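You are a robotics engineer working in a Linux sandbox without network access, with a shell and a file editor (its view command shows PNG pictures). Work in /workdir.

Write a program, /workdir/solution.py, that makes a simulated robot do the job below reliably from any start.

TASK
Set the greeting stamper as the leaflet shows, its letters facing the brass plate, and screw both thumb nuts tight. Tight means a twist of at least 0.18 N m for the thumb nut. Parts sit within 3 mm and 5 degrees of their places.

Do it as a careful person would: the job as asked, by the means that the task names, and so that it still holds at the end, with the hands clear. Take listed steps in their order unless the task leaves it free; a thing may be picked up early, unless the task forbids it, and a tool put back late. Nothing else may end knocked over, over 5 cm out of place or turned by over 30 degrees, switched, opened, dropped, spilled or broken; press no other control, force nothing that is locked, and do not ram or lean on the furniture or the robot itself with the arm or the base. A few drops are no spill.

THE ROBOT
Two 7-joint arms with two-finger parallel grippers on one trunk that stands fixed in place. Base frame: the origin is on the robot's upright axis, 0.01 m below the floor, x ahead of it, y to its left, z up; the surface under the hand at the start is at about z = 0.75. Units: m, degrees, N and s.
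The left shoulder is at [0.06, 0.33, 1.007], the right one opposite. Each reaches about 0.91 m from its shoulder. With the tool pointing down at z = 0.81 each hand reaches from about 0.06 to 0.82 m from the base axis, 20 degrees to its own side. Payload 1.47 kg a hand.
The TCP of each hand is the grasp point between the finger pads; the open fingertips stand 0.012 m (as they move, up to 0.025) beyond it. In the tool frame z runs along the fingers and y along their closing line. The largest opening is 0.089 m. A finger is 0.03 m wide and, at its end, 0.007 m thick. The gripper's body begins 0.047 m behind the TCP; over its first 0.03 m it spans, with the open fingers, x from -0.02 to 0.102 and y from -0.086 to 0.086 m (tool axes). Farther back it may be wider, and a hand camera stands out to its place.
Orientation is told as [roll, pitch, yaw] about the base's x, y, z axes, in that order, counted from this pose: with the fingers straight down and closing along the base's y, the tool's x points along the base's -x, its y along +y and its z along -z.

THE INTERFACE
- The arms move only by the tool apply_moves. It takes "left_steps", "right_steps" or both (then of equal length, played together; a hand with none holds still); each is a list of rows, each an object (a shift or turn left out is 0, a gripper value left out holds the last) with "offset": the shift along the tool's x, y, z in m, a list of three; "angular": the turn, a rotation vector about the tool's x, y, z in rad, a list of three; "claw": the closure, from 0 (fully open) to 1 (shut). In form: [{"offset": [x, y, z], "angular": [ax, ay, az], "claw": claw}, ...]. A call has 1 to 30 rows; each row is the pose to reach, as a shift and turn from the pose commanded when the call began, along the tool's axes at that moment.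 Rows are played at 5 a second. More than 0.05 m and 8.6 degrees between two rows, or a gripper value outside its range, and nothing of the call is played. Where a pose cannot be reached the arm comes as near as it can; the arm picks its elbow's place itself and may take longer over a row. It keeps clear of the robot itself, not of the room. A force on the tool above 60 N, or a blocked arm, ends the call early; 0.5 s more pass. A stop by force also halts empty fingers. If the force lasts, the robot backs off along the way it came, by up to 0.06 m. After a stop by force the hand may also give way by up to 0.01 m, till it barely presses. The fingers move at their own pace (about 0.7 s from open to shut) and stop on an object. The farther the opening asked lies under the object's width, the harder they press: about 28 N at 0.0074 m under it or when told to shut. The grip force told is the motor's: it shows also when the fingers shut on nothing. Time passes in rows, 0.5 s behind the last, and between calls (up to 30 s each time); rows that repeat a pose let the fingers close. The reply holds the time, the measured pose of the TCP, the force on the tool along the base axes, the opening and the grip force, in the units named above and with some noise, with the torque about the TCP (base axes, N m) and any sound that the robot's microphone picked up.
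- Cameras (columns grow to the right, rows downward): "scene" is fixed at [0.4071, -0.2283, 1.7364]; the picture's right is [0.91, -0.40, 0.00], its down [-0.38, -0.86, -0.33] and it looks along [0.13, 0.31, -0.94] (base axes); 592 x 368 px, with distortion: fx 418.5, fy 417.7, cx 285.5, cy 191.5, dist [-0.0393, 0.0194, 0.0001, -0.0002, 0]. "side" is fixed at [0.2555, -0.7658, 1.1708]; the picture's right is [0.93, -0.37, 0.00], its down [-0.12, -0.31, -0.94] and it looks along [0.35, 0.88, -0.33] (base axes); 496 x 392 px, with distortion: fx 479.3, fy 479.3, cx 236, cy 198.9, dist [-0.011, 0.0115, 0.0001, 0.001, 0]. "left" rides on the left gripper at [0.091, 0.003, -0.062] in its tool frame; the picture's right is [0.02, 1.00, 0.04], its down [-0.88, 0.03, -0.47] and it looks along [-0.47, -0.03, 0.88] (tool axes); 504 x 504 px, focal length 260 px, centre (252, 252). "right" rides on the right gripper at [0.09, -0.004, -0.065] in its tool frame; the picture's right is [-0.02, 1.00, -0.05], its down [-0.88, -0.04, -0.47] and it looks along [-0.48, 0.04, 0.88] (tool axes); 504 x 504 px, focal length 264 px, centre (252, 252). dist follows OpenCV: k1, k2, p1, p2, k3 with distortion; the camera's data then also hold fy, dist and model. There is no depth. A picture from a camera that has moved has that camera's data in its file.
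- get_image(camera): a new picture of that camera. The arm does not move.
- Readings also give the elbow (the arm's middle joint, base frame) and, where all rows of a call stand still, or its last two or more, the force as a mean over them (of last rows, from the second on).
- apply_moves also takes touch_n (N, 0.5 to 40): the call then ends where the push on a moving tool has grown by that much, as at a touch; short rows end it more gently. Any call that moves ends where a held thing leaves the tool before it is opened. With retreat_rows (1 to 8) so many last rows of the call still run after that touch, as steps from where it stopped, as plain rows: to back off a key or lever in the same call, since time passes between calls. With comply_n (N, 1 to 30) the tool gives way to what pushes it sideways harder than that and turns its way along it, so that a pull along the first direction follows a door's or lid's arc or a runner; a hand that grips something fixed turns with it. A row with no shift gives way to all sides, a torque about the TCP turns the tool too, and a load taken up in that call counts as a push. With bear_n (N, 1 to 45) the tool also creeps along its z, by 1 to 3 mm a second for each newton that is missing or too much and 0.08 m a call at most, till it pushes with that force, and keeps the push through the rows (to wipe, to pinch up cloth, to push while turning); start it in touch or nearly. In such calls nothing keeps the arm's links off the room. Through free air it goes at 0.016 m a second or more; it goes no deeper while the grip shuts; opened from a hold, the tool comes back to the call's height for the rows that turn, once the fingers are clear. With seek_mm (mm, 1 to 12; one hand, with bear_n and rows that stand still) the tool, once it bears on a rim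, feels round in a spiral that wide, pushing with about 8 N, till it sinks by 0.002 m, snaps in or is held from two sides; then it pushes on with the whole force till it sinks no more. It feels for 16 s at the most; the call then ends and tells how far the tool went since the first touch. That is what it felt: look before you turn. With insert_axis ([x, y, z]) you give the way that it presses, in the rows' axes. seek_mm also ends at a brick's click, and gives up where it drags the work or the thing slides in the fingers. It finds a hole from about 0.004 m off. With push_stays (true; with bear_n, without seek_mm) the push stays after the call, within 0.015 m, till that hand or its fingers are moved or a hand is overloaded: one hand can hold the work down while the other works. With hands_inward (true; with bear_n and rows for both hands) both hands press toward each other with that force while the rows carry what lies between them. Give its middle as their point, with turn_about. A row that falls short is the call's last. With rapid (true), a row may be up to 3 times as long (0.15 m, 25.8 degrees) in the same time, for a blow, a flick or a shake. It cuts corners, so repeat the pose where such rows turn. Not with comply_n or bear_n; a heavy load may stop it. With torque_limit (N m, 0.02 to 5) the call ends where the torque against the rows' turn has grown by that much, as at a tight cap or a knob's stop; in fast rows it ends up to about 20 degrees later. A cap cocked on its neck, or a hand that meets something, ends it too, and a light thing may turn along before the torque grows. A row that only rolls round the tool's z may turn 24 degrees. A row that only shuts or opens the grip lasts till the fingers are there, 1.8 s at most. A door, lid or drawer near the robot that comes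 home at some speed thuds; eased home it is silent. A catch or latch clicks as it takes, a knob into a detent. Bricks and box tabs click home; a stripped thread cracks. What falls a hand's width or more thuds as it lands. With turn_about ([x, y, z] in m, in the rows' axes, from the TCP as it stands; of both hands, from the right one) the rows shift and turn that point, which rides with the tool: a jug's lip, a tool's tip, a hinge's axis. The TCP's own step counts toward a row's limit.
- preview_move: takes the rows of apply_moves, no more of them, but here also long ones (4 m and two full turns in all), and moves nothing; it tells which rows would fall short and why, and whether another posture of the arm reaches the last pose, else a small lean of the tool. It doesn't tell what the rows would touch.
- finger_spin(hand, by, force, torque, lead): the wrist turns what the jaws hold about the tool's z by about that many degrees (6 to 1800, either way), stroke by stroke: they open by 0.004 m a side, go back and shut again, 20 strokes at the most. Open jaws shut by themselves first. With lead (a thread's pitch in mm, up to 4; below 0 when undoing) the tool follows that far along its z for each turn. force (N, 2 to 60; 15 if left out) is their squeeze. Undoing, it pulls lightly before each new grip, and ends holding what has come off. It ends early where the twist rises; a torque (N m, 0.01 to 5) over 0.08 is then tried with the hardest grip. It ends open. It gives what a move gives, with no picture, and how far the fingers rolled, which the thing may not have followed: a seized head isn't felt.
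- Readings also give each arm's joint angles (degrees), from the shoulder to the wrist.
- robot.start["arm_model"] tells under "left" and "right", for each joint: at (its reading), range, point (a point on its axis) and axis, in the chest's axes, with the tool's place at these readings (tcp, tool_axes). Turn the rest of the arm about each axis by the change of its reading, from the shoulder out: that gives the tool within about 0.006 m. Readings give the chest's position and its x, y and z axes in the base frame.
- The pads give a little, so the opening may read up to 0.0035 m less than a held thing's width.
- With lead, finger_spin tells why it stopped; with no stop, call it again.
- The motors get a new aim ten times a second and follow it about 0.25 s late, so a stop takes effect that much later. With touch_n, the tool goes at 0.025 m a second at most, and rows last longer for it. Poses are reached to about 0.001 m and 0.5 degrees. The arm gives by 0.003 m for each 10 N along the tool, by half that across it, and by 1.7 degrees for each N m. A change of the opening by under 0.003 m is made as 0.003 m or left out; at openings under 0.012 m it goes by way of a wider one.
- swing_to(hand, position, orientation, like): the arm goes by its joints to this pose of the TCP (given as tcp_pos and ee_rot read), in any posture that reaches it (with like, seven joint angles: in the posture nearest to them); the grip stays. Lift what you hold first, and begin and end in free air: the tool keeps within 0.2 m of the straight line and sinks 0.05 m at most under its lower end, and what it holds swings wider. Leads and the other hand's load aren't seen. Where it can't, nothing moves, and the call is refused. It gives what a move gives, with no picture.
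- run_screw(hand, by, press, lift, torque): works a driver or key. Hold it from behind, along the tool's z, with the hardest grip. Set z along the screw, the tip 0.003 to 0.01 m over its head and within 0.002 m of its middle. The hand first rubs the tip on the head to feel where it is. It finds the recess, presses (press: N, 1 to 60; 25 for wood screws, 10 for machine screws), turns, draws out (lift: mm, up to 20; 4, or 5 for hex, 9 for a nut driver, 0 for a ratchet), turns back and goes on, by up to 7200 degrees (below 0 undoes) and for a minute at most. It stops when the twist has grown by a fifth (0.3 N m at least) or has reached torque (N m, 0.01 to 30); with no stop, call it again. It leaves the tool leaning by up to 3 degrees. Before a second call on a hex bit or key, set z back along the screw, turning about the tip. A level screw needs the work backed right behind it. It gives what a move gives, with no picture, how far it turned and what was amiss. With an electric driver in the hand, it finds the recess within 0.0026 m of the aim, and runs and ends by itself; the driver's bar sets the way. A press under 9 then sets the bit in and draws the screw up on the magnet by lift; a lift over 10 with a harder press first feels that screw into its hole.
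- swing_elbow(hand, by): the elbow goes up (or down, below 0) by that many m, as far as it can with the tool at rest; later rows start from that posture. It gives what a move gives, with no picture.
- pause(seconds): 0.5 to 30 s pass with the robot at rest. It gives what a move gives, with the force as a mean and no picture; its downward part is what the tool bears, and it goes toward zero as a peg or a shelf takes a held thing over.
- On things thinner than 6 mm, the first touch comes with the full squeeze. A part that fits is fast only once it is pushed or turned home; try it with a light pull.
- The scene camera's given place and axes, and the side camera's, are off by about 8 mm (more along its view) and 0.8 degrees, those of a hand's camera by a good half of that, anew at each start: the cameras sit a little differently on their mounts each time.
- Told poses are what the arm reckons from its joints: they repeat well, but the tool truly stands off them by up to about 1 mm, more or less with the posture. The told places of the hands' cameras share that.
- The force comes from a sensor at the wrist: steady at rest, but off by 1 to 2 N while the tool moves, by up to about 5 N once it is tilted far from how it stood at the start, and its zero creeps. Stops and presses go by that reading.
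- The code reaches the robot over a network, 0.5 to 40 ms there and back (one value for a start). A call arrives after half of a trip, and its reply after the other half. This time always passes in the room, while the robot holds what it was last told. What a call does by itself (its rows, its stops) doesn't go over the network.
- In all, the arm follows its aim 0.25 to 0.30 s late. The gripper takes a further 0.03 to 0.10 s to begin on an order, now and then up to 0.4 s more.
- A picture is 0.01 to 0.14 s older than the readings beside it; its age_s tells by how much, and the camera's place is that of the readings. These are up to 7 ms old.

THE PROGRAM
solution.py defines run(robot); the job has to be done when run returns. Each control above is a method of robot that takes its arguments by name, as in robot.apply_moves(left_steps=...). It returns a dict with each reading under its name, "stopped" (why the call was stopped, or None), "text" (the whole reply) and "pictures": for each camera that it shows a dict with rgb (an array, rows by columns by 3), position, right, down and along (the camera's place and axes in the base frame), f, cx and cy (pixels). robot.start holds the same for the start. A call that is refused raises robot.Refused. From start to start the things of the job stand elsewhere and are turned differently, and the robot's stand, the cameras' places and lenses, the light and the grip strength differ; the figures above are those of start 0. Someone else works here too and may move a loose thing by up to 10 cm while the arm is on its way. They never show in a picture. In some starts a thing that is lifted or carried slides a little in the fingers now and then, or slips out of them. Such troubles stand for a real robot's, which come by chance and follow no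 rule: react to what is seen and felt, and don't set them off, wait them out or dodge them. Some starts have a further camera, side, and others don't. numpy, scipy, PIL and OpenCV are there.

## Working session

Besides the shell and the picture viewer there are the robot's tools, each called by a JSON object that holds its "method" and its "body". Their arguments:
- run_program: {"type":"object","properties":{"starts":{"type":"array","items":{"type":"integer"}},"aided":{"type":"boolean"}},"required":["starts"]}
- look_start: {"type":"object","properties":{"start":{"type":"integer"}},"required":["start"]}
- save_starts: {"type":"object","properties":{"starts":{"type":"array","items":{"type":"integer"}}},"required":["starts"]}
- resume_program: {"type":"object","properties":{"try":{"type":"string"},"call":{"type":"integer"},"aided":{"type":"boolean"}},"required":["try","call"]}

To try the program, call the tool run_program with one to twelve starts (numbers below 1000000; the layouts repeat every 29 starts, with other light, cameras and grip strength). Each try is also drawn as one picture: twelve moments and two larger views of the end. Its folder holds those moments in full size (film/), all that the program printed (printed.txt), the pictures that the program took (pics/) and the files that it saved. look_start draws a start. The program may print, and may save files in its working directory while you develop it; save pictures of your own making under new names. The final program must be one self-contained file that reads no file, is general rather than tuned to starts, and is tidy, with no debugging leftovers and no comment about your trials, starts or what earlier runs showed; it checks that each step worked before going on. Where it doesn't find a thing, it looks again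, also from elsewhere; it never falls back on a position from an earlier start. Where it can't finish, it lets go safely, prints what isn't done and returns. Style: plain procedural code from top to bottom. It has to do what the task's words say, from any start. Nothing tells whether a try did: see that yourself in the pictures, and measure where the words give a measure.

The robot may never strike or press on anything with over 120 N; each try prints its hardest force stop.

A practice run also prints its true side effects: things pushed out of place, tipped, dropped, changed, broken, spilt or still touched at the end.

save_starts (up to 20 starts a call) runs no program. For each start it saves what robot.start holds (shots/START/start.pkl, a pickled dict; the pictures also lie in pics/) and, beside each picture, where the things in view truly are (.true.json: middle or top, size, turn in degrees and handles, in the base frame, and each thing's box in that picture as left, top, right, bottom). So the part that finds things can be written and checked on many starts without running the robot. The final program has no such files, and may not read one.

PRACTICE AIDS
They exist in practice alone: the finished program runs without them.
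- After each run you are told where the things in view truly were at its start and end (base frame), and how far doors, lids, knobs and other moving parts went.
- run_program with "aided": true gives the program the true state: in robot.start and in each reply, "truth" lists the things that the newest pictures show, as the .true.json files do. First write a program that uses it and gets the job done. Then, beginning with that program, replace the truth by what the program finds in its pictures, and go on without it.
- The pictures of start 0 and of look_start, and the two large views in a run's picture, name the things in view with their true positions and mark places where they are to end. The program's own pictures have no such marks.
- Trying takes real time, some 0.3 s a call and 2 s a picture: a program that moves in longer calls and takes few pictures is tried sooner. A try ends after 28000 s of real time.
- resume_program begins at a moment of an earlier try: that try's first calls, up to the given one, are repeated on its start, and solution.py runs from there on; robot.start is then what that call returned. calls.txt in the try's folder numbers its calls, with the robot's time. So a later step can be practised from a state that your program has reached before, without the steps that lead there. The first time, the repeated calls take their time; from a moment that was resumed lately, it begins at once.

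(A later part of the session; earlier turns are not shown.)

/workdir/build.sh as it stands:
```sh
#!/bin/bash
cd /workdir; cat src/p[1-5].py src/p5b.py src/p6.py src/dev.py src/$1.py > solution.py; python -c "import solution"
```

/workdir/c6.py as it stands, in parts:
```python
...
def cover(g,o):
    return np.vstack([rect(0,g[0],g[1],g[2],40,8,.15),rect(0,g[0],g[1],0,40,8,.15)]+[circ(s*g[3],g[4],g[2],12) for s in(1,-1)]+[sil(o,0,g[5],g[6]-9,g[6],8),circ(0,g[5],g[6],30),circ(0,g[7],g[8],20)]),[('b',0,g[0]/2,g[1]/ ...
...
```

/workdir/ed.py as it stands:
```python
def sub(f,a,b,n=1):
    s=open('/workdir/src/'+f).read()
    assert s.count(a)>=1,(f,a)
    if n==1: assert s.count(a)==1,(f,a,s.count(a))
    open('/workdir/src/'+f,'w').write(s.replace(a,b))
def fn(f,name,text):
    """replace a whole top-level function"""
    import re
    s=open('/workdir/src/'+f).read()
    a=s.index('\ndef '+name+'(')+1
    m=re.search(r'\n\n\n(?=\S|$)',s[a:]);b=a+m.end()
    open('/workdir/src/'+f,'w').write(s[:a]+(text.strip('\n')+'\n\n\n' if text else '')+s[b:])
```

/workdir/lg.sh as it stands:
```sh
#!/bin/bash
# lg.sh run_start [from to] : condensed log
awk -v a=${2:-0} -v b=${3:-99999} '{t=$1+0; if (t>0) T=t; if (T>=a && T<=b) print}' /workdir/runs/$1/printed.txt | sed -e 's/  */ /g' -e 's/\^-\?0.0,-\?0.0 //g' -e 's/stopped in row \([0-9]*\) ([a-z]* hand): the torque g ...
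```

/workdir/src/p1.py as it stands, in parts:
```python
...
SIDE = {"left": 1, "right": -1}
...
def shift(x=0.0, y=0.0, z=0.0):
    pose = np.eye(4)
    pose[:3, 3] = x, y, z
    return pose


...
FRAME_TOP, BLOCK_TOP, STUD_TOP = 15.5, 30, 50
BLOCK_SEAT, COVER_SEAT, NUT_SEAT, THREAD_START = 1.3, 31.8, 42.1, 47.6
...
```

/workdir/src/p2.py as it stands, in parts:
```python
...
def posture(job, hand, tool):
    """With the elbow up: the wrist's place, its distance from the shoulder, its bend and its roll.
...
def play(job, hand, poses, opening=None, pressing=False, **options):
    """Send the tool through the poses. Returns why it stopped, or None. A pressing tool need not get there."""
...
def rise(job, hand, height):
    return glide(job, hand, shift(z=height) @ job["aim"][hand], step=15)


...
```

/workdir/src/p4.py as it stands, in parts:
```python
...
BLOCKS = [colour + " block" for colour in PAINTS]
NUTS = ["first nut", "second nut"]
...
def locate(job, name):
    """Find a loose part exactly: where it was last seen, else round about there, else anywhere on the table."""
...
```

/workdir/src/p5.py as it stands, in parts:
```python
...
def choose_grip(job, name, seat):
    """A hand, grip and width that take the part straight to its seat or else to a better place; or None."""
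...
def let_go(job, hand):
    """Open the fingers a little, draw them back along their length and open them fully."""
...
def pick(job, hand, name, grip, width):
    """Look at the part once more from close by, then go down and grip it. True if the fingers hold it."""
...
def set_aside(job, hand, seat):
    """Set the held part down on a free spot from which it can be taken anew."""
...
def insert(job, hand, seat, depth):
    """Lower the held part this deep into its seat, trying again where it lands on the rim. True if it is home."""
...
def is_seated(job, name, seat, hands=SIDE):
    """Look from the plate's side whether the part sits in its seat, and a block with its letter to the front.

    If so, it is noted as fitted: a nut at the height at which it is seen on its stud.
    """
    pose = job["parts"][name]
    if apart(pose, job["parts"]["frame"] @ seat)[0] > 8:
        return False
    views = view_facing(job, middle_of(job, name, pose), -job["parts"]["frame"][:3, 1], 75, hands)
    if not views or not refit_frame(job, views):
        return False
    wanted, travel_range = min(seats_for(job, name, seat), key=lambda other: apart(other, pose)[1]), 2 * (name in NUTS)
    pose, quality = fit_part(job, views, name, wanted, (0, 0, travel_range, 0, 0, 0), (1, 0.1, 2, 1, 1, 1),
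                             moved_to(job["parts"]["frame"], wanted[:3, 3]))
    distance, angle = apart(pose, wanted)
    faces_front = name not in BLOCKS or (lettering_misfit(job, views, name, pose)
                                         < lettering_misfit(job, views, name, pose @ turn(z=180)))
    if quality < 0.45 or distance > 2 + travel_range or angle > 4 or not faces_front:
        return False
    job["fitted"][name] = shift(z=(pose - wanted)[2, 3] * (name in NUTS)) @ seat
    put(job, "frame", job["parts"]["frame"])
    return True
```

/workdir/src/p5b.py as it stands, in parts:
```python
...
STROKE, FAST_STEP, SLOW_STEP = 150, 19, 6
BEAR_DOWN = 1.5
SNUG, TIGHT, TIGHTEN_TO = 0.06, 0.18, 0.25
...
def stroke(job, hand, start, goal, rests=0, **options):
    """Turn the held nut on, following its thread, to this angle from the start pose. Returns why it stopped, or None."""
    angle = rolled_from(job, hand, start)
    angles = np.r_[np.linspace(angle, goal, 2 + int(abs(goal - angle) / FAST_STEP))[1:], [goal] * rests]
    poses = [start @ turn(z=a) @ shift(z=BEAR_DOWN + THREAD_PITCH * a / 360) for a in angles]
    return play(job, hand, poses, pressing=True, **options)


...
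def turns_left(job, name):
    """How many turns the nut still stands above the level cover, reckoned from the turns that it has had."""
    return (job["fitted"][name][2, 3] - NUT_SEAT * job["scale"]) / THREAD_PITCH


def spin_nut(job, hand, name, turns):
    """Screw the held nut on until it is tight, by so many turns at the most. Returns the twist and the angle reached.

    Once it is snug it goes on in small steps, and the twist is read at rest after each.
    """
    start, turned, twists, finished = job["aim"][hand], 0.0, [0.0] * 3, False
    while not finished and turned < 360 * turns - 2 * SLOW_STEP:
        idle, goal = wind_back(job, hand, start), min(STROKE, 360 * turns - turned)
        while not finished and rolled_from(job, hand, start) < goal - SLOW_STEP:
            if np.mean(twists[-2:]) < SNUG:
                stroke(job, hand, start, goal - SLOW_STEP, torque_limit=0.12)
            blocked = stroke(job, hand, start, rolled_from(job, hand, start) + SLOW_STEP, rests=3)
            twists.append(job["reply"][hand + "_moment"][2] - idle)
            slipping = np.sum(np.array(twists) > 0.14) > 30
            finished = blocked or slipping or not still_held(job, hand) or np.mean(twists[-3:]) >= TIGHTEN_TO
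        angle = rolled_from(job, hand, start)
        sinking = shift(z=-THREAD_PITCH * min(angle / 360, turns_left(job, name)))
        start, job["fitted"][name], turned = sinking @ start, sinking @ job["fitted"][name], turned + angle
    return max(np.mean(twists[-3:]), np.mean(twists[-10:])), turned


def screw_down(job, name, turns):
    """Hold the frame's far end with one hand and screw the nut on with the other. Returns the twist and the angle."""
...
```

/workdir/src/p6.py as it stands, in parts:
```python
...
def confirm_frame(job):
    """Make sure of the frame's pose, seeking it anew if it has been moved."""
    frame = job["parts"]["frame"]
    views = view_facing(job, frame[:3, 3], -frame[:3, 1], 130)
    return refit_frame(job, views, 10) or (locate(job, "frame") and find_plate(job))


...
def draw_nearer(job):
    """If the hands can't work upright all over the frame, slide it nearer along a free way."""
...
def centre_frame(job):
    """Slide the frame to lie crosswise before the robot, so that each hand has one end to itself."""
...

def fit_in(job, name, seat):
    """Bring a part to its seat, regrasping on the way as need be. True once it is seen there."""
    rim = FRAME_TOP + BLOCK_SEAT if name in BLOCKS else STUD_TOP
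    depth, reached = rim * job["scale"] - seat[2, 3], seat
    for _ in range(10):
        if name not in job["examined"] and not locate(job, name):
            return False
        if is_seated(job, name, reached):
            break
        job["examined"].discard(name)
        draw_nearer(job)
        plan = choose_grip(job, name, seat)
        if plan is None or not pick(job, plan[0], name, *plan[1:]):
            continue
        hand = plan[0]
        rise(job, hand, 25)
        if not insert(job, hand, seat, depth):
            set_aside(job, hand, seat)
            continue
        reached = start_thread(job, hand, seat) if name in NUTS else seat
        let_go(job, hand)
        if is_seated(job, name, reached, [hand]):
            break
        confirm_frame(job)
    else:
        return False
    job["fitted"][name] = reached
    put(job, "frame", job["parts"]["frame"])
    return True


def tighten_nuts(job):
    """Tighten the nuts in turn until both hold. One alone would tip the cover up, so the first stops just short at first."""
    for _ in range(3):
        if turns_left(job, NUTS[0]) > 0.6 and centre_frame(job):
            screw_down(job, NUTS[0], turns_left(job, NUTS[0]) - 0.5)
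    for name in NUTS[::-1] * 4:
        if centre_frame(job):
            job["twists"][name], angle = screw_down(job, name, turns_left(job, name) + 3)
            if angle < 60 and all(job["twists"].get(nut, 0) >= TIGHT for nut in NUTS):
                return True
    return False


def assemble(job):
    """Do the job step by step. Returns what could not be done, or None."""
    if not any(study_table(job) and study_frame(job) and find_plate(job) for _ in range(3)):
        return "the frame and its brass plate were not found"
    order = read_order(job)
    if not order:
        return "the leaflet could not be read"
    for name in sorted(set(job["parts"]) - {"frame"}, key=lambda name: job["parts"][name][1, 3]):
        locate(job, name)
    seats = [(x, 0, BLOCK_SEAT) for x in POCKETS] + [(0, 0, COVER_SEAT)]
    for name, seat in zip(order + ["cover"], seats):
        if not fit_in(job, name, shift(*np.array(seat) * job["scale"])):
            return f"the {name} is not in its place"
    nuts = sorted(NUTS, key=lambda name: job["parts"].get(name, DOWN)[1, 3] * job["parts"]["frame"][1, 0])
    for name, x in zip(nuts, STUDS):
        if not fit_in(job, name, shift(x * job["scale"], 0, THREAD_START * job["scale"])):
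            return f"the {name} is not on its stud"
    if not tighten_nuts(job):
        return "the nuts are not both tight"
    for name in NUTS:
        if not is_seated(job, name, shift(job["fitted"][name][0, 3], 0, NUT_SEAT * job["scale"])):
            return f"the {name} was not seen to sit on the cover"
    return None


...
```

```bash
cd /workdir && python - <<'E'
from ed import *
sub('p5.py','(1, 0.1, 2, 1, 1, 1),','(1, 0.3, 2, 1, 1, 1),')
fn('p6.py','fit_in','''
def fit_in(job, name, seat):
    """Bring a part to its seat, regrasping on the way as need be. True once it is seen there."""
    rim = FRAME_TOP + BLOCK_SEAT if name in BLOCKS else STUD_TOP
    for _ in range(10):
        if name not in job["examined"] and not locate(job, name):
            return False
        if is_seated(job, name, seat):
            return True
        job["examined"].discard(name)
        draw_nearer(job)
        plan = choose_grip(job, name, seat)
        if plan is None or not pick(job, plan[0], name, *plan[1:]):
            continue
        hand = plan[0]
        rise(job, hand, 25)
        if not insert(job, hand, seat, rim * job["scale"] - seat[2, 3]):
            set_aside(job, hand, seat)
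            continue
        if name in NUTS:
            start_thread(job, hand)
        let_go(job, hand)
        if is_seated(job, name, seat, [hand]):
            return True
        confirm_frame(job)
    return False
''')
fn('p5b.py','start_thread','''
def start_thread(job, hand):
    """Give a nut that was just set on its stud a first twist, so that it stays on."""
    start = job["aim"][hand]
    room = 150 + SIDE[hand] * (posture(job, hand, start)[3] - 180)
    stroke(job, hand, start, min(STROKE, room), torque_limit=0.15)
    play(job, hand, [job["aim"][hand] @ shift(z=-BEAR_DOWN)])
''')
sub('p5b.py','''"""How many turns the nut still stands above the level cover, reckoned from the turns that it has had."""''','''"""How many turns the nut still stands above the level cover."""''')
sub('p5b.py','return max(np.mean(twists[-3:]), np.mean(twists[-10:])), turned','return np.convolve(twists[-20:], np.ones(3) / 3).max(), turned')
fn('p6.py','tighten_nuts','''
def tighten_nuts(job):
    """Tighten the nuts in turn until both hold. One alone would tip the cover up, so the first stops short at first."""
    for _ in range(4):
        if turns_left(job, NUTS[0]) > 1.3 and centre_frame(job):
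            screw_down(job, NUTS[0], turns_left(job, NUTS[0]) - 0.8)
            is_seated(job, NUTS[0], job["fitted"][NUTS[0]])
    for name in NUTS[::-1] * 4:
        if centre_frame(job):
            job["twists"][name], angle = screw_down(job, name, max(turns_left(job, name), 0) + 3)
            if angle < 60 and all(job["twists"].get(nut, 0) >= TIGHT for nut in NUTS):
                return True
    return False
''')
sub('p6.py','''        if not is_seated(job, name, shift(job["fitted"][name][0, 3], 0, NUT_SEAT * job["scale"])):''','''        if not is_seated(job, name, job["fitted"][name]) or turns_left(job, name) > 2:''')
E
./build.sh x2
```

```text
(no output)
```

{"method": "run_program", "body": {"starts": [12,26,1,27,15,22], "aided": true}}

```text
start 12: the program ran to its end; ended at 1831 s after 1116 calls; force stops 0; side effects: none; picture: runs/023_start12/film.png
truly, at the start (base frame, m): stamper frame middle [0.664, 0.066, 0.774], turned 71.0 degrees; red type block middle [0.544, -0.186, 0.764], turned 32.0 degrees; purple type block middle [0.506, 0.216, 0.757], turned -109.0 degrees; green type block middle [0.768, 0.205, 0.764], turned -92.0 degrees; blue type block middle [0.51, 0.045, 0.757], turned -76.0 degrees; orange type block middle [0.568, -0.256, 0.764], turned 90.0 degrees; stamper cover middle [0.765, -0.042, 0.777], turned -41.0 degrees; thumb nut middle [0.656, -0.159, 0.755], turned 89.0 degrees; thumb nut middle [0.647, -0.259, 0.755], turned -166.0 degrees; stamper parts board middle [0.692, -0.005, 0.746], turned -90.0 degrees
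truly, at the end (base frame, m): stamper frame middle [0.598, -0.002, 0.774], turned 90.0 degrees; red type block middle [0.598, -0.051, 0.766], turned 90.0 degrees; purple type block middle [0.598, -0.026, 0.766], turned 90.0 degrees; green type block middle [0.598, -0.002, 0.766], turned 89.0 degrees; blue type block middle [0.598, 0.023, 0.766], turned 90.0 degrees; orange type block middle [0.599, 0.048, 0.766], turned 90.0 degrees; stamper cover middle [0.598, -0.002, 0.81], turned -90.0 degrees; thumb nut middle [0.599, 0.079, 0.798], turned 4.0 degrees; thumb nut middle [0.598, -0.082, 0.798], turned -92.0 degrees; painted t-shirt middle [0.645, 0.565, 0.774], its own corners (two of the hem, then the upper outer ends) [[0.724, 0.57, 0.744], [0.652, 0.561, 0.744], [0.596, 0.663, 0.744], [0.701, 0.489, 0.744]], the middle of its top edge [0.561, 0.587, 0.748], 20% lying open
9> 0.93)  
1694   creep left <597.6 79.0 822.2 v0.0,0.0 y-65.1> -> 0.24  <597.6 79.0 822.4 v0.0,0.2 y-65.0>[0.0, 0.9, -0.1]
1695  pick left first nut -> True  (first nut <-0.2 0.1 30.2 v-0.0,0.0 y-155.1>) w26.4
   STOP left stopped in row 2 (left hand): the torque grew by the amount asked; the commanded pose is now the measured one <597.6 79.1 820.3 v0.0,0.0 y150.9> <597.0 78.5 821.9 v0.3,0.4 y-71.3> [2.5, 36.4, 27.5, 95.2, -19.9, 53.9, 146.2]
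~12:0.13(2) ~18:0.09(3) ~24:0.06(-0) ~30:0.13(0) ~36:0.21(0) ~42:0.12(-0) ~48:0.05(0) ~54:0.01(0)    STOP left stopped in row 2 (left hand): the torque grew by the amount asked; the commanded pose is now the measured one <597.6 79.1 820.3 v0.0,0.0 y150.9> <598.0 79.3 821.5 v-0.1,0.1 y-126.4> [-5.5, 39.4, 37.6, 95.2, -28.0, 55.3, 95.7]
~67:0.10(1) ~73:0.19(2) ~79:0.09(3) ~85:0.02(3) ~91:0.15(2) ~97:0.13(0) ~103:0.15(0) ~109:0.09(-0) ~115:0.06(0) ~121:0.22(-0) ~127:0.00(0) ~133:0.02(-0)    STOP left stopped in row 1 (left hand): the torque grew by the amount asked; the commanded pose is now the measured one <597.6 79.1 820.3 v0.0,0.0 y150.9> <598.5 79.2 821.0 v-0.1,-0.2 y159.9> [-14.2, 45.3, 50.2, 94.3, -39.4, 59.4, 28.4]
~141:0.22(0) ~147:0.09(-0) ~6:0.24(3) ~12:0.14(3) ~18:0.07(4) ~24:0.10(3) ~30:0.11(2) ~36:0.11(3) ~42:0.02(2) ~48:0.11(0) ~54:0.15(0) ~60:0.13(-0) ~66:-0.01(-0) ~72:0.15(-0) ~78:0.13(-0) ~84:0.00(-0) ~90:0.09(-0) ~96:0.10(0) ~102:0.18(-0) ~108:0.12(-0) ~114:0.10(-0) ~120:0.09(-0) ~126:0.09(-0) ~132:0.04(0) ~138:-0.03(-0)    STOP left stopped in row 1 (left hand): the torque grew by the amount asked; the commanded pose is now the measured one <597.6 79.1 820.3 v0.0,0.0 y150.9> <598.0 79.8 821.4 v0.1,-0.0 y154.4> [-14.6, 45.6, 50.8, 94.2, -39.9, 60.0, 23.2]
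~146:0.09(3)    STOP left stopped in row 2 (left hand): the torque grew by the amount asked; the commanded pose is now the measured one <597.6 79.1 820.3 v0.0,0.0 y150.9> <597.5 77.5 822.4 v0.0,-0.1 y-68.4> [4.0, 35.7, 25.6, 95.7, -18.5, 52.8, 148.3]
~9:0.16(1) ~15:0.16(2) ~21:0.07(2) ~27:0.06(2) ~33:0.11(2) ~39:0.14(4) ~45:0.06(1) ~51:0.09(1) ~57:0.14(-0) ~63:0.09(0) ~69:0.09(0) ~75:0.16(-0) ~81:0.21(0) ~87:0.07(-0) ~93:0.07(0) ~99:0.09(0) ~105:0.16(0) ~111:0.11(-0) ~117:0.14(1) ~123:0.24(-0) ~129:0.15(0) ~135:0.02(0) ~141:-0.02(0) ~150:0.21(0) Not done: a move was refused (row 1 steps farther than a row can; nothing moved). In place: red block, purple block, green block, blue block, orange block, cover, second nut, first nut.
CHECKPOINT end 1831.2

start 26: the program ran to its end; ended at 1203 s after 695 calls; force stops 0; side effects: none; picture: runs/023_start26/film.png
truly, at the start (base frame, m): stamper frame middle [0.637, 0.137, 0.763], turned -55.0 degrees; red type block middle [0.59, 0.319, 0.754], turned -144.0 degrees; purple type block middle [0.67, -0.218, 0.754], turned -149.0 degrees; green type block middle [0.603, -0.063, 0.754], turned -70.0 degrees; blue type block middle [0.527, 0.087, 0.751], turned 141.0 degrees; orange type block middle [0.528, 0.317, 0.754], turned 96.0 degrees; stamper cover middle [0.767, 0.361, 0.766], turned 94.0 degrees; thumb nut middle [0.762, -0.024, 0.746], turned -89.0 degrees; thumb nut middle [0.84, -0.131, 0.746], turned -47.0 degrees; stamper parts board middle [0.694, 0.112, 0.737], turned -78.0 degrees; painted t-shirt middle [0.533, 0.661, 0.766], its own corners (two of the hem, then the upper outer ends) [[0.609, 0.682, 0.735], [0.54, 0.658, 0.735], [0.464, 0.747, 0.735], [0.602, 0.597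, 0.735]], the middle of its top edge [0.446, 0.665, 0.739], 20% lying open
truly, at the end (base frame, m): stamper frame middle [0.638, 0.138, 0.763], turned -53.0 degrees; red type block middle [0.611, 0.174, 0.756], turned -53.0 degrees; purple type block middle [0.625, 0.156, 0.756], turned -53.0 degrees; green type block middle [0.639, 0.138, 0.756], turned -53.0 degrees; blue type block middle [0.652, 0.12, 0.756], turned -53.0 degrees; orange type block middle [0.666, 0.101, 0.756], turned -53.0 degrees; stamper cover middle [0.638, 0.138, 0.797], turned 127.0 degrees; thumb nut middle [0.594, 0.197, 0.79], turned -116.0 degrees; thumb nut middle [0.702, -0.061, 0.746], turned 81.0 degrees; painted t-shirt middle [0.533, 0.661, 0.766], its own corners (two of the hem, then the upper outer ends) [[0.609, 0.682, 0.735], [0.54, 0.658, 0.735], [0.464, 0.747, 0.735], [0.602, 0.597, 0.735]], the middle of its top edge [0.446, 0.665, 0.739], 20% lying open
64.0 741.0 ^-0.0,0.0 y0.0> -> False  <664.5 6.0 826.2 ^-0.5,0.5 y19.6>
1174    fit_part (view137) first nut -> (<620.0 218.0 741.0 ^-0.0,0.0 y0.0> 0.00)  
1174   examine first nut <620.0 218.0 741.0 ^-0.0,0.0 y0.0> -> False  <664.5 6.0 826.2 ^-0.5,0.5 y19.6>
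1178    fit_part (view138) first nut -> (<636.9 115.3 741.1 ^-0.0,0.0 y0.0> 0.47)  
1178    fit_part (view138) first nut -> (<639.7 110.1 755.7 ^0.0,0.0 y0.0> 0.42)  
1178    fit_part (view138) first nut -> (<630.7 105.1 771.0 ^0.0,0.0 y0.0> 0.33)  
1178    fit_part (view138) first nut -> (<627.8 103.7 781.0 ^-0.0,0.0 y0.0> 0.24)  
1178    fit_part (view138) first nut -> (<624.7 101.9 785.8 ^-0.0,-0.0 y0.0> 0.36)  
1182    fit_part (view138 view139) first nut -> (<630.0 112.0 741.0 ^-0.0,0.0 y0.0> 0.00)  
1182    fit_part (view138 view139) first nut -> (<639.7 110.0 755.8 ^0.0,-0.0 y0.0> 0.33)  
1182    fit_part (view138 view139) first nut -> (<630.6 105.1 770.9 ^0.0,0.0 y0.0> 0.27)  
1182    fit_part (view138 view139) first nut -> (<629.0 104.3 780.7 ^0.0,0.0 y-0.0> 0.19)  
1182    fit_part (view138 view139) first nut -> (<623.5 101.3 787.0 ^-0.0,-0.0 y-0.0> 0.24)  
1192    fit_part (view138 view139 view140) first nut -> (<630.0 112.0 741.0 ^-0.0,0.0 y0.0> 0.00)  
1192    fit_part (view138 view139 view140) first nut -> (<639.8 110.2 755.6 ^0.0,-0.0 y0.0> 0.30)  
1192    fit_part (view138 view139 view140) first nut -> (<630.7 105.2 770.9 ^0.0,0.0 y0.0> 0.22)  
1192    fit_part (view138 view139 view140) first nut -> (<628.4 104.0 781.3 ^0.0,-0.0 y0.0> 0.13)  
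1192    fit_part (view138 view139 view140) first nut -> (<638.2 122.2 786.2 ^0.0,0.0 y0.0> 0.26)  
1192   examine first nut <630.0 112.0 741.0 ^-0.0,0.0 y0.0> -> False  <664.5 6.0 826.2 ^-0.5,0.5 y19.6>
1195    fit_part (view141) first nut -> (<610.0 138.0 741.0 ^-0.0,0.0 y0.0> 0.00)  
1195    fit_part (view141) first nut -> (<605.8 130.4 755.8 ^0.0,-0.0 y0.0> 0.17)  
1195    fit_part (view141) first nut -> (<604.4 141.0 771.1 ^0.0,-0.0 y0.0> 0.12)  
1195    fit_part (view141) first nut -> (<602.8 143.8 780.9 ^-0.0,0.0 y-0.0> 0.16)  
1195    fit_part (view141) first nut -> (<611.8 132.6 786.2 ^0.0,0.0 y-0.0> 0.07)  
1195   examine first nut <610.0 138.0 741.0 ^-0.0,0.0 y0.0> -> False  <664.5 6.0 826.2 ^-0.5,0.5 y19.6>
1195  locate first nut -> False [4s] 
1195 fit_in first nut -> False [4s] 
Not done: the first nut is not on its stud. In place: red block, purple block, green block, blue block, orange block, cover, second nut.
CHECKPOINT end 1203.0

start 1: the program ran to its end; ended at 864 s after 503 calls; force stops 0; side effects: none; picture: runs/023_start1/film.png
truly, at the start (base frame, m): stamper frame middle [0.664, 0.001, 0.777], turned -84.0 degrees; red type block middle [0.585, -0.204, 0.767], turned -136.0 degrees; purple type block middle [0.571, 0.253, 0.767], turned 103.0 degrees; green type block middle [0.742, 0.311, 0.767], turned -160.0 degrees; orange type block middle [0.635, -0.293, 0.767], turned 172.0 degrees; blue type block middle [0.486, 0.154, 0.761], turned -80.0 degrees; stamper cover middle [0.767, 0.069, 0.78], turned 102.0 degrees; thumb nut middle [0.822, -0.127, 0.758], turned 142.0 degrees; thumb nut middle [0.662, -0.195, 0.758], turned -100.0 degrees; stamper parts board middle [0.702, 0.027, 0.749], turned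 -86.0 degrees
truly, at the end (base frame, m): stamper frame middle [0.665, 0.003, 0.777], turned -85.0 degrees; red type block middle [0.661, 0.052, 0.769], turned -85.0 degrees; purple type block middle [0.663, 0.027, 0.769], turned -85.0 degrees; green type block middle [0.665, 0.003, 0.769], turned -85.0 degrees; orange type block middle [0.667, -0.022, 0.769], turned -85.0 degrees; blue type block middle [0.669, -0.046, 0.769], turned -85.0 degrees; stamper cover middle [0.665, 0.003, 0.813], turned 95.0 degrees; thumb nut middle [0.658, 0.083, 0.806], turned 107.0 degrees; thumb nut middle [0.674, -0.068, 0.805], turned -132.0 degrees; painted t-shirt middle [0.617, 0.594, 0.778], its own corners (two of the hem, then the upper outer ends) [[0.696, 0.604, 0.747], [0.625, 0.59, 0.747], [0.561, 0.688, 0.747], [0.677, 0.521, 0.747]], the middle of its top edge [0.532, 0.61, 0.751], 20% lying open
51.8 ^-0.0,0.0 y0.0> -> False  <673.0 -72.3 802.3 ^-0.0,-0.2 y-24.9>
 782    fit_part (view91) first nut -> (<692.0 -38.0 751.8 ^-0.0,0.0 y0.0> 0.00)  
 782    fit_part (view91) first nut -> (<692.0 -38.0 767.8 ^-0.0,0.0 y0.0> 0.00)  
 782    fit_part (view91) first nut -> (<692.0 -49.9 784.6 ^0.0,0.0 y0.0> 0.15)  
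 782    fit_part (view91) first nut -> (<690.8 -47.2 795.2 ^-0.0,0.0 y0.0> 0.12)  
 782    fit_part (view91) first nut -> (<686.5 -42.7 800.7 ^-0.0,0.0 y-0.0> 0.10)  
 782   examine first nut <692.0 -38.0 751.8 ^-0.0,0.0 y0.0> -> False  <673.0 -72.3 802.3 ^-0.0,-0.2 y-24.9>
 786    fit_part (view92) first nut -> (<700.0 -66.0 751.8 ^-0.0,0.0 y0.0> 0.00)  
 786   examine first nut <700.0 -66.0 751.8 ^-0.0,0.0 y0.0> -> False  <673.0 -72.3 802.3 ^-0.0,-0.2 y-24.9>
 797    fit_part (view93) first nut -> (<694.0 88.0 751.8 ^-0.0,0.0 y0.0> 0.00)  
 797   examine first nut <694.0 88.0 751.8 ^-0.0,0.0 y0.0> -> False  <673.0 -72.3 802.3 ^-0.0,-0.2 y-24.9>
 799    fit_part (view94) first nut -> (<678.0 110.0 751.8 ^-0.0,0.0 y0.0> 0.00)  
 799   examine first nut <678.0 110.0 751.8 ^-0.0,0.0 y0.0> -> False  <673.0 -72.3 802.3 ^-0.0,-0.2 y-24.9>
 839    fit_part (view103) first nut -> (<692.0 -38.0 751.8 ^-0.0,0.0 y0.0> 0.00)  
 839    fit_part (view103) first nut -> (<692.0 -38.0 767.8 ^-0.0,0.0 y0.0> 0.00)  
 839    fit_part (view103) first nut -> (<692.3 -50.1 784.6 ^0.0,0.0 y0.0> 0.15)  
 839    fit_part (view103) first nut -> (<691.1 -47.2 795.2 ^-0.0,0.0 y-0.0> 0.11)  
 839    fit_part (view103) first nut -> (<687.0 -42.9 800.7 ^-0.0,0.0 y-0.0> 0.09)  
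 839   examine first nut <692.0 -38.0 751.8 ^-0.0,0.0 y0.0> -> False  <673.0 -72.3 802.3 ^-0.0,-0.2 y-24.9>
 843    fit_part (view104) first nut -> (<700.0 -66.0 751.8 ^-0.0,0.0 y0.0> 0.00)  
 843   examine first nut <700.0 -66.0 751.8 ^-0.0,0.0 y0.0> -> False  <673.0 -72.3 802.3 ^-0.0,-0.2 y-24.9>
 856    fit_part (view105) first nut -> (<694.3 88.1 751.8 ^-0.0,0.0 y-0.0> 0.03)  
 856   examine first nut <694.0 88.0 751.8 ^-0.0,0.0 y0.0> -> False  <673.0 -72.3 802.3 ^-0.0,-0.2 y-24.9>
 859    fit_part (view106) first nut -> (<676.0 110.0 751.8 ^-0.0,0.0 y0.0> 0.00)  
 859   examine first nut <676.0 110.0 751.8 ^-0.0,0.0 y0.0> -> False  <673.0 -72.3 802.3 ^-0.0,-0.2 y-24.9>
 859  locate first nut -> False [3s] 
 859 fit_in first nut -> False [6s] 
Not done: the first nut is not on its stud. In place: red block, purple block, green block, orange block, blue block, cover, second nut.
CHECKPOINT end 863.8

start 27: the program ran to its end; ended at 1583 s after 948 calls; force stops 0; side effects: none; picture: runs/023_start27/film.png
truly, at the start (base frame, m): stamper frame middle [0.694, 0.046, 0.777], turned -105.0 degrees; red type block middle [0.432, -0.014, 0.762], turned -28.0 degrees; blue type block middle [0.741, 0.246, 0.768], turned 147.0 degrees; green type block middle [0.697, 0.294, 0.768], turned 135.0 degrees; orange type block middle [0.537, -0.102, 0.762], turned -7.0 degrees; purple type block middle [0.643, 0.076, 0.768], turned -132.0 degrees; stamper cover middle [0.822, 0.053, 0.78], turned -135.0 degrees; thumb nut middle [0.822, -0.147, 0.76], turned -141.0 degrees; thumb nut middle [0.718, -0.264, 0.76], turned 82.0 degrees
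truly, at the end (base frame, m): stamper frame middle [0.65, 0.001, 0.777], turned -90.0 degrees; red type block middle [0.651, 0.046, 0.769], turned -90.0 degrees; blue type block middle [0.651, 0.023, 0.769], turned -90.0 degrees; green type block middle [0.65, 0.001, 0.769], turned -90.0 degrees; orange type block middle [0.65, -0.022, 0.769], turned -90.0 degrees; purple type block middle [0.65, -0.045, 0.769], turned -90.0 degrees; stamper cover middle [0.65, 0.001, 0.81], turned -90.0 degrees; thumb nut middle [0.651, 0.074, 0.799], turned -62.0 degrees; thumb nut middle [0.65, -0.073, 0.799], turned 29.0 degrees
ue  (frame <39.8 0.4 84.6 v-0.0,-45.0 y0.0>) w43.2
1448   fit_part (view123) first nut -> (<650.7 75.2 794.4 ^-0.0,0.0 y-90.0> 0.83)  
1453   creep left <650.7 75.2 824.1 v-0.0,0.0 y-63.6> -> 0.64  <651.0 75.5 823.6 v0.3,-0.2 y-63.7>[0.1, 0.0, -0.7]
1454  pick left first nut -> True  (first nut <-0.1 -0.1 29.3 v-0.0,0.0 y26.4>) w24.5
~150:0.05(2)    STOP left stopped in row 3 (left hand): the torque grew by the amount asked; the commanded pose is now the measured one <650.7 75.3 821.7 v0.0,-0.0 y152.5> <650.9 75.1 823.4 v0.0,0.1 y-101.8> [4.8, 45.7, 26.5, 79.1, -21.5, 60.2, 113.2]
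~44:0.03(2) ~150:0.05(2)    STOP left stopped in row 5 (left hand): the torque grew by the amount asked; the commanded pose is now the measured one <650.7 75.3 821.3 v0.0,-0.0 y152.5> <651.4 74.7 823.2 v0.1,0.1 y-139.6> [1.1, 47.5, 32.3, 78.5, -26.6, 61.7, 78.0]
~82:0.16(2) ~88:0.32(2) ~94:0.29(2) ~100:0.30(2) 1488  spin_nut left first nut 3.99 -> (0.27 400.07)  
1506 screw_down first nut 3.99 -> (0.27 400.07)  
1516   fit_part (view124) frame -> (<650.7 2.1 753.9 ^-0.0,0.0 y-90.0> 0.85)  
1521   creep left <650.7 89.8 785.7 v-45.0,-0.0 y90.0> -> 0.33  <650.6 89.6 785.5 v-44.9,0.0 y90.3>[-0.2, -0.1, -0.1]
1522  pick left frame -> True  (frame <39.4 -0.5 84.6 v0.0,-45.0 y180.0>) w43.2
1529   fit_part (view125) second nut -> (<649.8 -72.7 793.4 ^-0.0,0.0 y-90.0> 0.76)  
1535   creep right <649.8 -72.7 823.0 v-0.0,0.0 y-146.3> -> 0.51  <649.4 -72.6 822.7 v0.1,-0.1 y-146.4>[1.4, 0.4, 0.6]
1537  pick right second nut -> True  (second nut <0.3 -0.0 29.2 v-0.0,0.0 y-56.4>) w24.5
   STOP right stopped in row 2 (right hand): the torque grew by the amount asked; the commanded pose is now the measured one <649.7 -72.7 821.1 v0.0,-0.0 y69.7> <649.4 -73.1 822.6 v-0.0,-0.1 y-147.4> [19.6, 42.5, 5.5, 80.2, -4.4, 57.4, -6.7]
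~7:0.14(3) ~13:0.21(4) ~19:0.33(4) ~25:0.25(4) 1548  spin_nut right second nut 3.00 -> (0.28 25.05)  
1564 screw_down second nut 3.00 -> (0.28 25.05)  
1569  fit_part (view126) frame -> (<650.0 1.8 754.2 ^0.0,0.0 y-90.2> 0.90)  
1569  fit_part (view126) first nut -> (<650.2 74.8 793.7 ^-0.0,0.1 y-90.2> 0.80)  
1569 is_seated first nut <-73.1 0.0 39.4 ^-0.0,0.0 y0.0> -> True  
1579  fit_part (view127) frame -> (<649.4 0.2 754.7 ^0.0,0.0 y-90.3> 0.92)  
1579  fit_part (view127) second nut -> (<649.0 -72.6 793.8 ^-0.0,0.1 y-90.3> 0.83)  
1579 is_seated second nut <73.1 0.0 39.4 ^-0.0,0.0 y0.0> -> True  
The stamper is set. The nuts bore 0.28 and 0.27 N m.
CHECKPOINT end 1583.0

start 15: the program ran to its end; ended at 1369 s after 823 calls; force stops 0; side effects: none; picture: runs/023_start15/film.png
truly, at the start (base frame, m): stamper frame middle [0.596, -0.113, 0.761], turned -95.0 degrees; red type block middle [0.438, -0.277, 0.742], turned 26.0 degrees; orange type block middle [0.506, 0.185, 0.752], turned 133.0 degrees; green type block middle [0.591, 0.131, 0.752], turned -36.0 degrees; blue type block middle [0.498, -0.109, 0.752], turned 78.0 degrees; purple type block middle [0.509, -0.219, 0.752], turned 170.0 degrees; stamper cover middle [0.728, 0.058, 0.764], turned 104.0 degrees; thumb nut middle [0.709, -0.08, 0.744], turned 81.0 degrees; thumb nut middle [0.711, -0.386, 0.744], turned 1.0 degrees; stamper parts board middle [0.627, -0.1, 0.735], turned -91.0 degrees
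truly, at the end (base frame, m): stamper frame middle [0.596, -0.113, 0.761], turned -96.0 degrees; red type block middle [0.601, -0.067, 0.754], turned -96.0 degrees; orange type block middle [0.599, -0.09, 0.754], turned -96.0 degrees; green type block middle [0.596, -0.112, 0.754], turned -96.0 degrees; blue type block middle [0.594, -0.135, 0.754], turned -96.0 degrees; purple type block middle [0.592, -0.158, 0.754], turned -96.0 degrees; stamper cover middle [0.596, -0.112, 0.795], turned 85.0 degrees; thumb nut middle [0.637, -0.038, 0.75], turned 9.0 degrees; thumb nut middle [0.711, -0.386, 0.744], turned 1.0 degrees; painted t-shirt middle [0.608, 0.471, 0.763], its own corners (two of the hem, then the upper outer ends) [[0.687, 0.473, 0.733], [0.614, 0.467, 0.733], [0.562, 0.571, 0.733], [0.66, 0.392, 0.733]], the middle of its top edge [0.525, 0.496, 0.737], 20% lying open
 752.2 ^-0.0,0.0 y0.0> 0.00)  
1294    fit_part (view180) first nut -> (<576.0 -94.0 767.7 ^-0.0,0.0 y0.0> 0.00)  
1294    fit_part (view180) first nut -> (<576.0 -94.0 777.5 ^-0.0,0.0 y0.0> 0.00)  
1294    fit_part (view180) first nut -> (<576.0 -94.0 782.8 ^-0.0,0.0 y0.0> 0.00)  
1294   examine first nut <576.0 -94.0 737.4 ^-0.0,0.0 y0.0> -> False  <633.5 -38.5 737.6 ^-0.0,0.0 y0.0>
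1297    fit_part (view181) first nut -> (<574.0 -126.0 737.4 ^-0.0,0.0 y0.0> 0.00)  
1297    fit_part (view181) first nut -> (<583.4 -120.0 752.3 ^-0.0,0.0 y0.0> 0.39)  
1297    fit_part (view181) first nut -> (<582.2 -129.5 767.7 ^0.0,-0.0 y-0.0> 0.31)  
1297    fit_part (view181) first nut -> (<585.0 -119.4 777.6 ^-0.0,0.0 y0.0> 0.25)  
1297    fit_part (view181) first nut -> (<584.5 -121.8 782.8 ^0.0,0.0 y0.0> 0.34)  
1302    fit_part (view181 view182) first nut -> (<574.0 -126.0 737.4 ^-0.0,0.0 y0.0> 0.00)  
1302    fit_part (view181 view182) first nut -> (<583.4 -120.0 752.3 ^-0.0,0.0 y0.0> 0.39)  
1302    fit_part (view181 view182) first nut -> (<582.2 -129.5 767.7 ^0.0,-0.0 y-0.0> 0.31)  
1302    fit_part (view181 view182) first nut -> (<585.0 -119.4 777.6 ^-0.0,0.0 y0.0> 0.25)  
1302    fit_part (view181 view182) first nut -> (<584.5 -121.9 782.8 ^0.0,0.0 y0.0> 0.35)  
1308    fit_part (view181 view182 view183) first nut -> (<574.0 -126.0 737.4 ^-0.0,0.0 y0.0> 0.00)  
1308    fit_part (view181 view182 view183) first nut -> (<579.8 -116.8 752.4 ^-0.0,0.0 y-0.0> 0.31)  
1308    fit_part (view181 view182 view183) first nut -> (<583.0 -130.2 768.0 ^-0.0,0.0 y0.0> 0.34)  
1308    fit_part (view181 view182 view183) first nut -> (<567.3 -122.3 777.3 ^-0.0,-0.0 y-0.0> 0.20)  
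1308    fit_part (view181 view182 view183) first nut -> (<584.6 -121.7 783.1 ^-0.0,0.0 y0.0> 0.29)  
1308   examine first nut <574.0 -126.0 737.4 ^-0.0,0.0 y0.0> -> False  <633.5 -38.5 737.6 ^-0.0,0.0 y0.0>
1348    fit_part (view192) first nut -> (<634.5 -35.9 737.3 ^-0.0,-0.0 y0.0> 0.64)  
1353    fit_part (view192 view193) first nut -> (<637.1 -37.8 736.9 ^-0.0,-0.0 y-0.0> 0.36)  
1360    fit_part (view192 view193 view194) first nut -> (<636.8 -38.1 736.5 ^0.0,-0.0 y-0.0> 0.34)  
1360   examine first nut <636.0 -38.0 737.4 ^-0.0,0.0 y0.0> -> False  <633.5 -38.5 737.6 ^-0.0,0.0 y0.0>
1360  locate first nut -> False [3s] 
1360 fit_in first nut -> False [15s] 
Not done: the first nut is not on its stud. In place: red block, orange block, green block, blue block, purple block, cover.
CHECKPOINT end 1369.0

start 22: the program ran to its end; ended at 1799 s after 1032 calls; force stops 0; side effects: none; picture: runs/023_start22/film.png
truly, at the start (base frame, m): stamper frame middle [0.709, 0.191, 0.782], turned 86.0 degrees; red type block middle [0.365, 0.04, 0.766], turned 150.0 degrees; orange type block middle [0.527, 0.038, 0.772], turned -161.0 degrees; green type block middle [0.616, 0.386, 0.772], turned -179.0 degrees; blue type block middle [0.476, 0.199, 0.765], turned -76.0 degrees; purple type block middle [0.513, 0.351, 0.769], turned -123.0 degrees; stamper cover middle [0.779, 0.083, 0.786], turned 71.0 degrees; thumb nut middle [0.747, -0.096, 0.763], turned 26.0 degrees; thumb nut middle [0.644, -0.144, 0.763], turned 94.0 degrees; stamper parts board middle [0.665, 0.129, 0.753], turned -94.0 degrees; painted t-shirt middle [0.66, 0.701, 0.782], its own corners (two of the hem, then the upper outer ends) [[0.739, 0.7, 0.751], [0.667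, 0.697, 0.751], [0.617, 0.803, 0.751], [0.709, 0.621, 0.751]], the middle of its top edge [0.578, 0.729, 0.755], 20% lying open
truly, at the end (base frame, m): stamper frame middle [0.6, -0.001, 0.782], turned 90.0 degrees; red type block middle [0.599, -0.052, 0.774], turned 90.0 degrees; orange type block middle [0.6, -0.026, 0.774], turned 90.0 degrees; green type block middle [0.599, -0.001, 0.774], turned 90.0 degrees; blue type block middle [0.6, 0.025, 0.774], turned 90.0 degrees; purple type block middle [0.6, 0.05, 0.773], turned 89.0 degrees; stamper cover middle [0.599, 0.0, 0.819], turned 89.0 degrees; thumb nut middle [0.6, 0.082, 0.807], turned -102.0 degrees; thumb nut middle [0.599, -0.084, 0.807], turned 78.0 degrees; stamper parts board middle [0.665, 0.129, 0.753], turned -94.0 degrees; painted t-shirt middle [0.66, 0.701, 0.782], its own corners (two of the hem, then the upper outer ends) [[0.739, 0.7, 0.751], [0.667, 0.697, 0.751], [0.617, 0.803, 0.751], [0.709, 0.621, 0.751]], the middle of its top edge [0.578, 0.729, 0.755], 20% lying open
 0.84)  
1655   creep right <598.7 -96.7 787.8 v45.0,-0.7 y-90.9> -> 0.43  <599.1 -96.9 787.7 v44.9,-0.6 y-90.6>[-0.1, -0.7, 2.0]
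1656  pick right frame -> True  (frame <46.4 0.4 90.4 v0.0,-45.0 y180.0>) w48.8
1665   fit_part (view100) second nut -> (<600.4 83.4 801.0 ^0.0,0.0 y89.1> 0.83)  
1670   creep left <600.4 83.4 831.1 v0.0,0.0 y-64.6> -> 0.57  <600.9 83.5 830.8 v0.1,0.0 y-64.7>[-0.6, 0.6, 0.8]
1672  pick left second nut -> True  (second nut <-0.3 0.1 30.4 v-0.0,0.0 y-153.6>) w27.1
   STOP left stopped in row 2 (left hand): the torque grew by the amount asked; the commanded pose is now the measured one <600.5 83.5 829.2 v0.0,0.0 y151.4> <600.3 82.9 831.2 v0.1,0.1 y-68.3> [6.1, 34.3, 22.4, 95.3, -15.4, 53.6, 145.9]
~10:0.21(3) ~16:0.24(3) ~22:0.18(3) ~28:0.06(3) ~34:0.22(3) ~40:0.14(3) ~46:0.15(4) ~52:0.23(4) ~58:0.31(3) ~64:0.19(3) ~70:0.19(1) ~76:0.17(1) ~82:0.24(1) ~88:0.20(1) ~94:0.28(1) ~100:0.37(1) 1700  spin_nut left second nut 3.00 -> (0.28 99.71)  
1718 screw_down second nut 3.00 -> (0.28 99.71)  
1728   fit_part (view101) frame -> (<598.5 0.9 756.4 ^-0.0,-0.0 y89.3> 0.77)  
1733   creep left <599.7 97.3 787.7 v-45.0,0.5 y89.3> -> 0.70  <599.3 96.8 787.9 v-44.9,0.5 y89.5>[-0.7, 0.8, 0.7]
1735  pick left frame -> True  (frame <45.7 0.3 90.4 v-0.0,-45.0 y0.0>) w48.8
1740   fit_part (view102) first nut -> (<599.4 -83.0 801.0 ^0.0,-0.0 y89.3> 0.87)  
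1746   creep right <599.4 -83.0 831.0 v0.0,-0.0 y-145.2> -> 0.27  <599.4 -83.2 830.9 v0.1,-0.1 y-145.2>[0.1, 0.5, 0.4]
1748  pick right first nut -> True  (first nut <0.0 0.1 30.0 v-0.0,0.0 y125.5>) w27.6
   STOP right stopped in row 2 (right hand): the torque grew by the amount asked; the commanded pose is now the measured one <599.4 -83.0 829.1 v0.0,-0.0 y70.8> <599.5 -83.4 830.5 v0.1,-0.2 y-149.4> [27.0, 32.0, -2.9, 96.2, 2.0, 51.7, -7.4]
~10:0.22(3) ~16:0.25(3) ~22:0.29(3) 1758  spin_nut right first nut 3.00 -> (0.25 22.20)  
1775 screw_down first nut 3.00 -> (0.25 22.20)  
1785  fit_part (view103) frame -> (<599.4 -0.5 756.2 ^-0.0,-0.0 y89.4> 0.76)  
1785  fit_part (view103) first nut -> (<598.6 -83.4 800.0 ^0.0,0.1 y89.4> 0.73)  
1785 is_seated first nut <-82.6 0.0 44.6 ^-0.0,0.0 y0.0> -> True  
1795  fit_part (view104) frame -> (<598.7 0.5 755.3 ^-0.0,-0.0 y89.3> 0.75)  
1795  fit_part (view104) second nut -> (<599.7 82.9 799.3 ^0.3,0.1 y89.3> 0.83)  
1795 is_seated second nut <82.6 0.0 44.6 ^-0.0,0.0 y0.0> -> True  
The stamper is set. The nuts bore 0.28 and 0.25 N m.
CHECKPOINT end 1799.4
```

```bash
cd /workdir; grep CHECKPOINT runs/023_start26/printed.txt | tail -3; W=150 ./lg.sh 023_start26 $(grep 'CHECKPOINT first' runs/023_start26/printed.txt | awk '{print int($3)}') | head -32
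```

```text
CHECKPOINT second 865.2
CHECKPOINT first 957.7
CHECKPOINT end 1203.0
 958 fit_part (view103) frame -> (<639.1 138.3 741.3 y-52.7> 0.87) 
 958 fit_part (view103) second nut -> (<594.6 196.8 785.6 ^-0.1,0.2 y-22.7> 0.73) 
 958 is_seated second nut <-73.8 0.0 45.1 y0.0> -> True 
 958 fit_in second nut -> True [4s] 
CHECKPOINT first 957.7
 958 is_seated first nut <73.8 0.0 45.1 y0.0> -> False 
 958 choose_grip first nut -> (right <2.2 0.6 30.8 v5.2,-19.3 y-165.0> 24.61) 
 968 fit_part (view104) first nut -> (<815.6 -181.5 740.6 y-0.0> 0.61) 
 973 creep right <817.8 -180.9 771.5 v5.2,-19.3 y-165.0> -> 0.52 <818.2 -180.9 771.2 v5.0,-19.4 y-164.9>[0.2, 0.0, 0.4]
 974 pick right first nut -> True (first nut <-12.9 -0.1 27.8 v0.0,-20.0 y-165.0>) w24.8
 976 insert right -> False 
 STOP right stopped in row 15 (right hand): the held thing left the tool; the commanded pose is now the measured one <586.8 109.2 831.6 v14.1,-14.1 y-
 984 set_aside right -> None 
 994 fit_part (view105) first nut -> (<655.0 0.1 741.0 ^-0.5,0.5 y19.6> 0.01) 
 994 examine first nut <664.5 6.0 826.2 ^-0.5,0.5 y19.6> -> False <664.5 6.0 826.2 ^-0.5,0.5 y19.6>
1006 fit_part (view107) first nut -> (<697.5 -56.9 741.8 y0.0> 0.60) 
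1012 fit_part (view107 view108) first nut -> (<702.0 -59.9 740.1 y-0.0> 0.37) 
1019 fit_part (view107 view108 view109) first nut -> (<702.2 -60.1 739.8 y-0.0> 0.32) 
1019 examine first nut <700.0 -60.0 741.0 y0.0> -> False <664.5 6.0 826.2 ^-0.5,0.5 y19.6>
1064 fit_part (view118) first nut -> (<697.6 -57.4 741.5 y0.0> 0.51) 
1069 fit_part (view118 view119) first nut -> (<702.2 -60.2 740.0 y0.0> 0.32) 
1074 fit_part (view118 view119 view120) first nut -> (<702.2 -60.2 740.1 y0.0> 0.31) 
1074 examine first nut <698.0 -64.0 741.0 y0.0> -> False <664.5 6.0 826.2 ^-0.5,0.5 y19.6>
1089 fit_part (view121) first nut -> (<604.0 216.0 741.0 y0.0> 0.00) 
1089 fit_part (view121) first nut -> (<604.0 216.0 755.7 y0.0> 0.00) 
1089 fit_part (view121) first nut -> (<604.0 216.0 771.1 y0.0> 0.00) 
1089 fit_part (view121) first nut -> (<604.0 216.0 780.9 y0.0> 0.00) 
1089 fit_part (view121) first nut -> (<604.0 216.0 786.1 y0.0> 0.00) 
1089 examine first nut <604.0 216.0 741.0 y0.0> -> False <664.5 6.0 826.2 ^-0.5,0.5 y19.6>
1092 fit_part (view122) first nut -> (<620.0 194.0 741.0 y0.0> 0.00) 
1092 fit_part (view122) first nut -> (<620.0 194.0 755.7 y0.0> 0.00) 
1092 fit_part (view122) first nut -> (<621.2 199.2 771.2 y0.0> 0.11) 
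```

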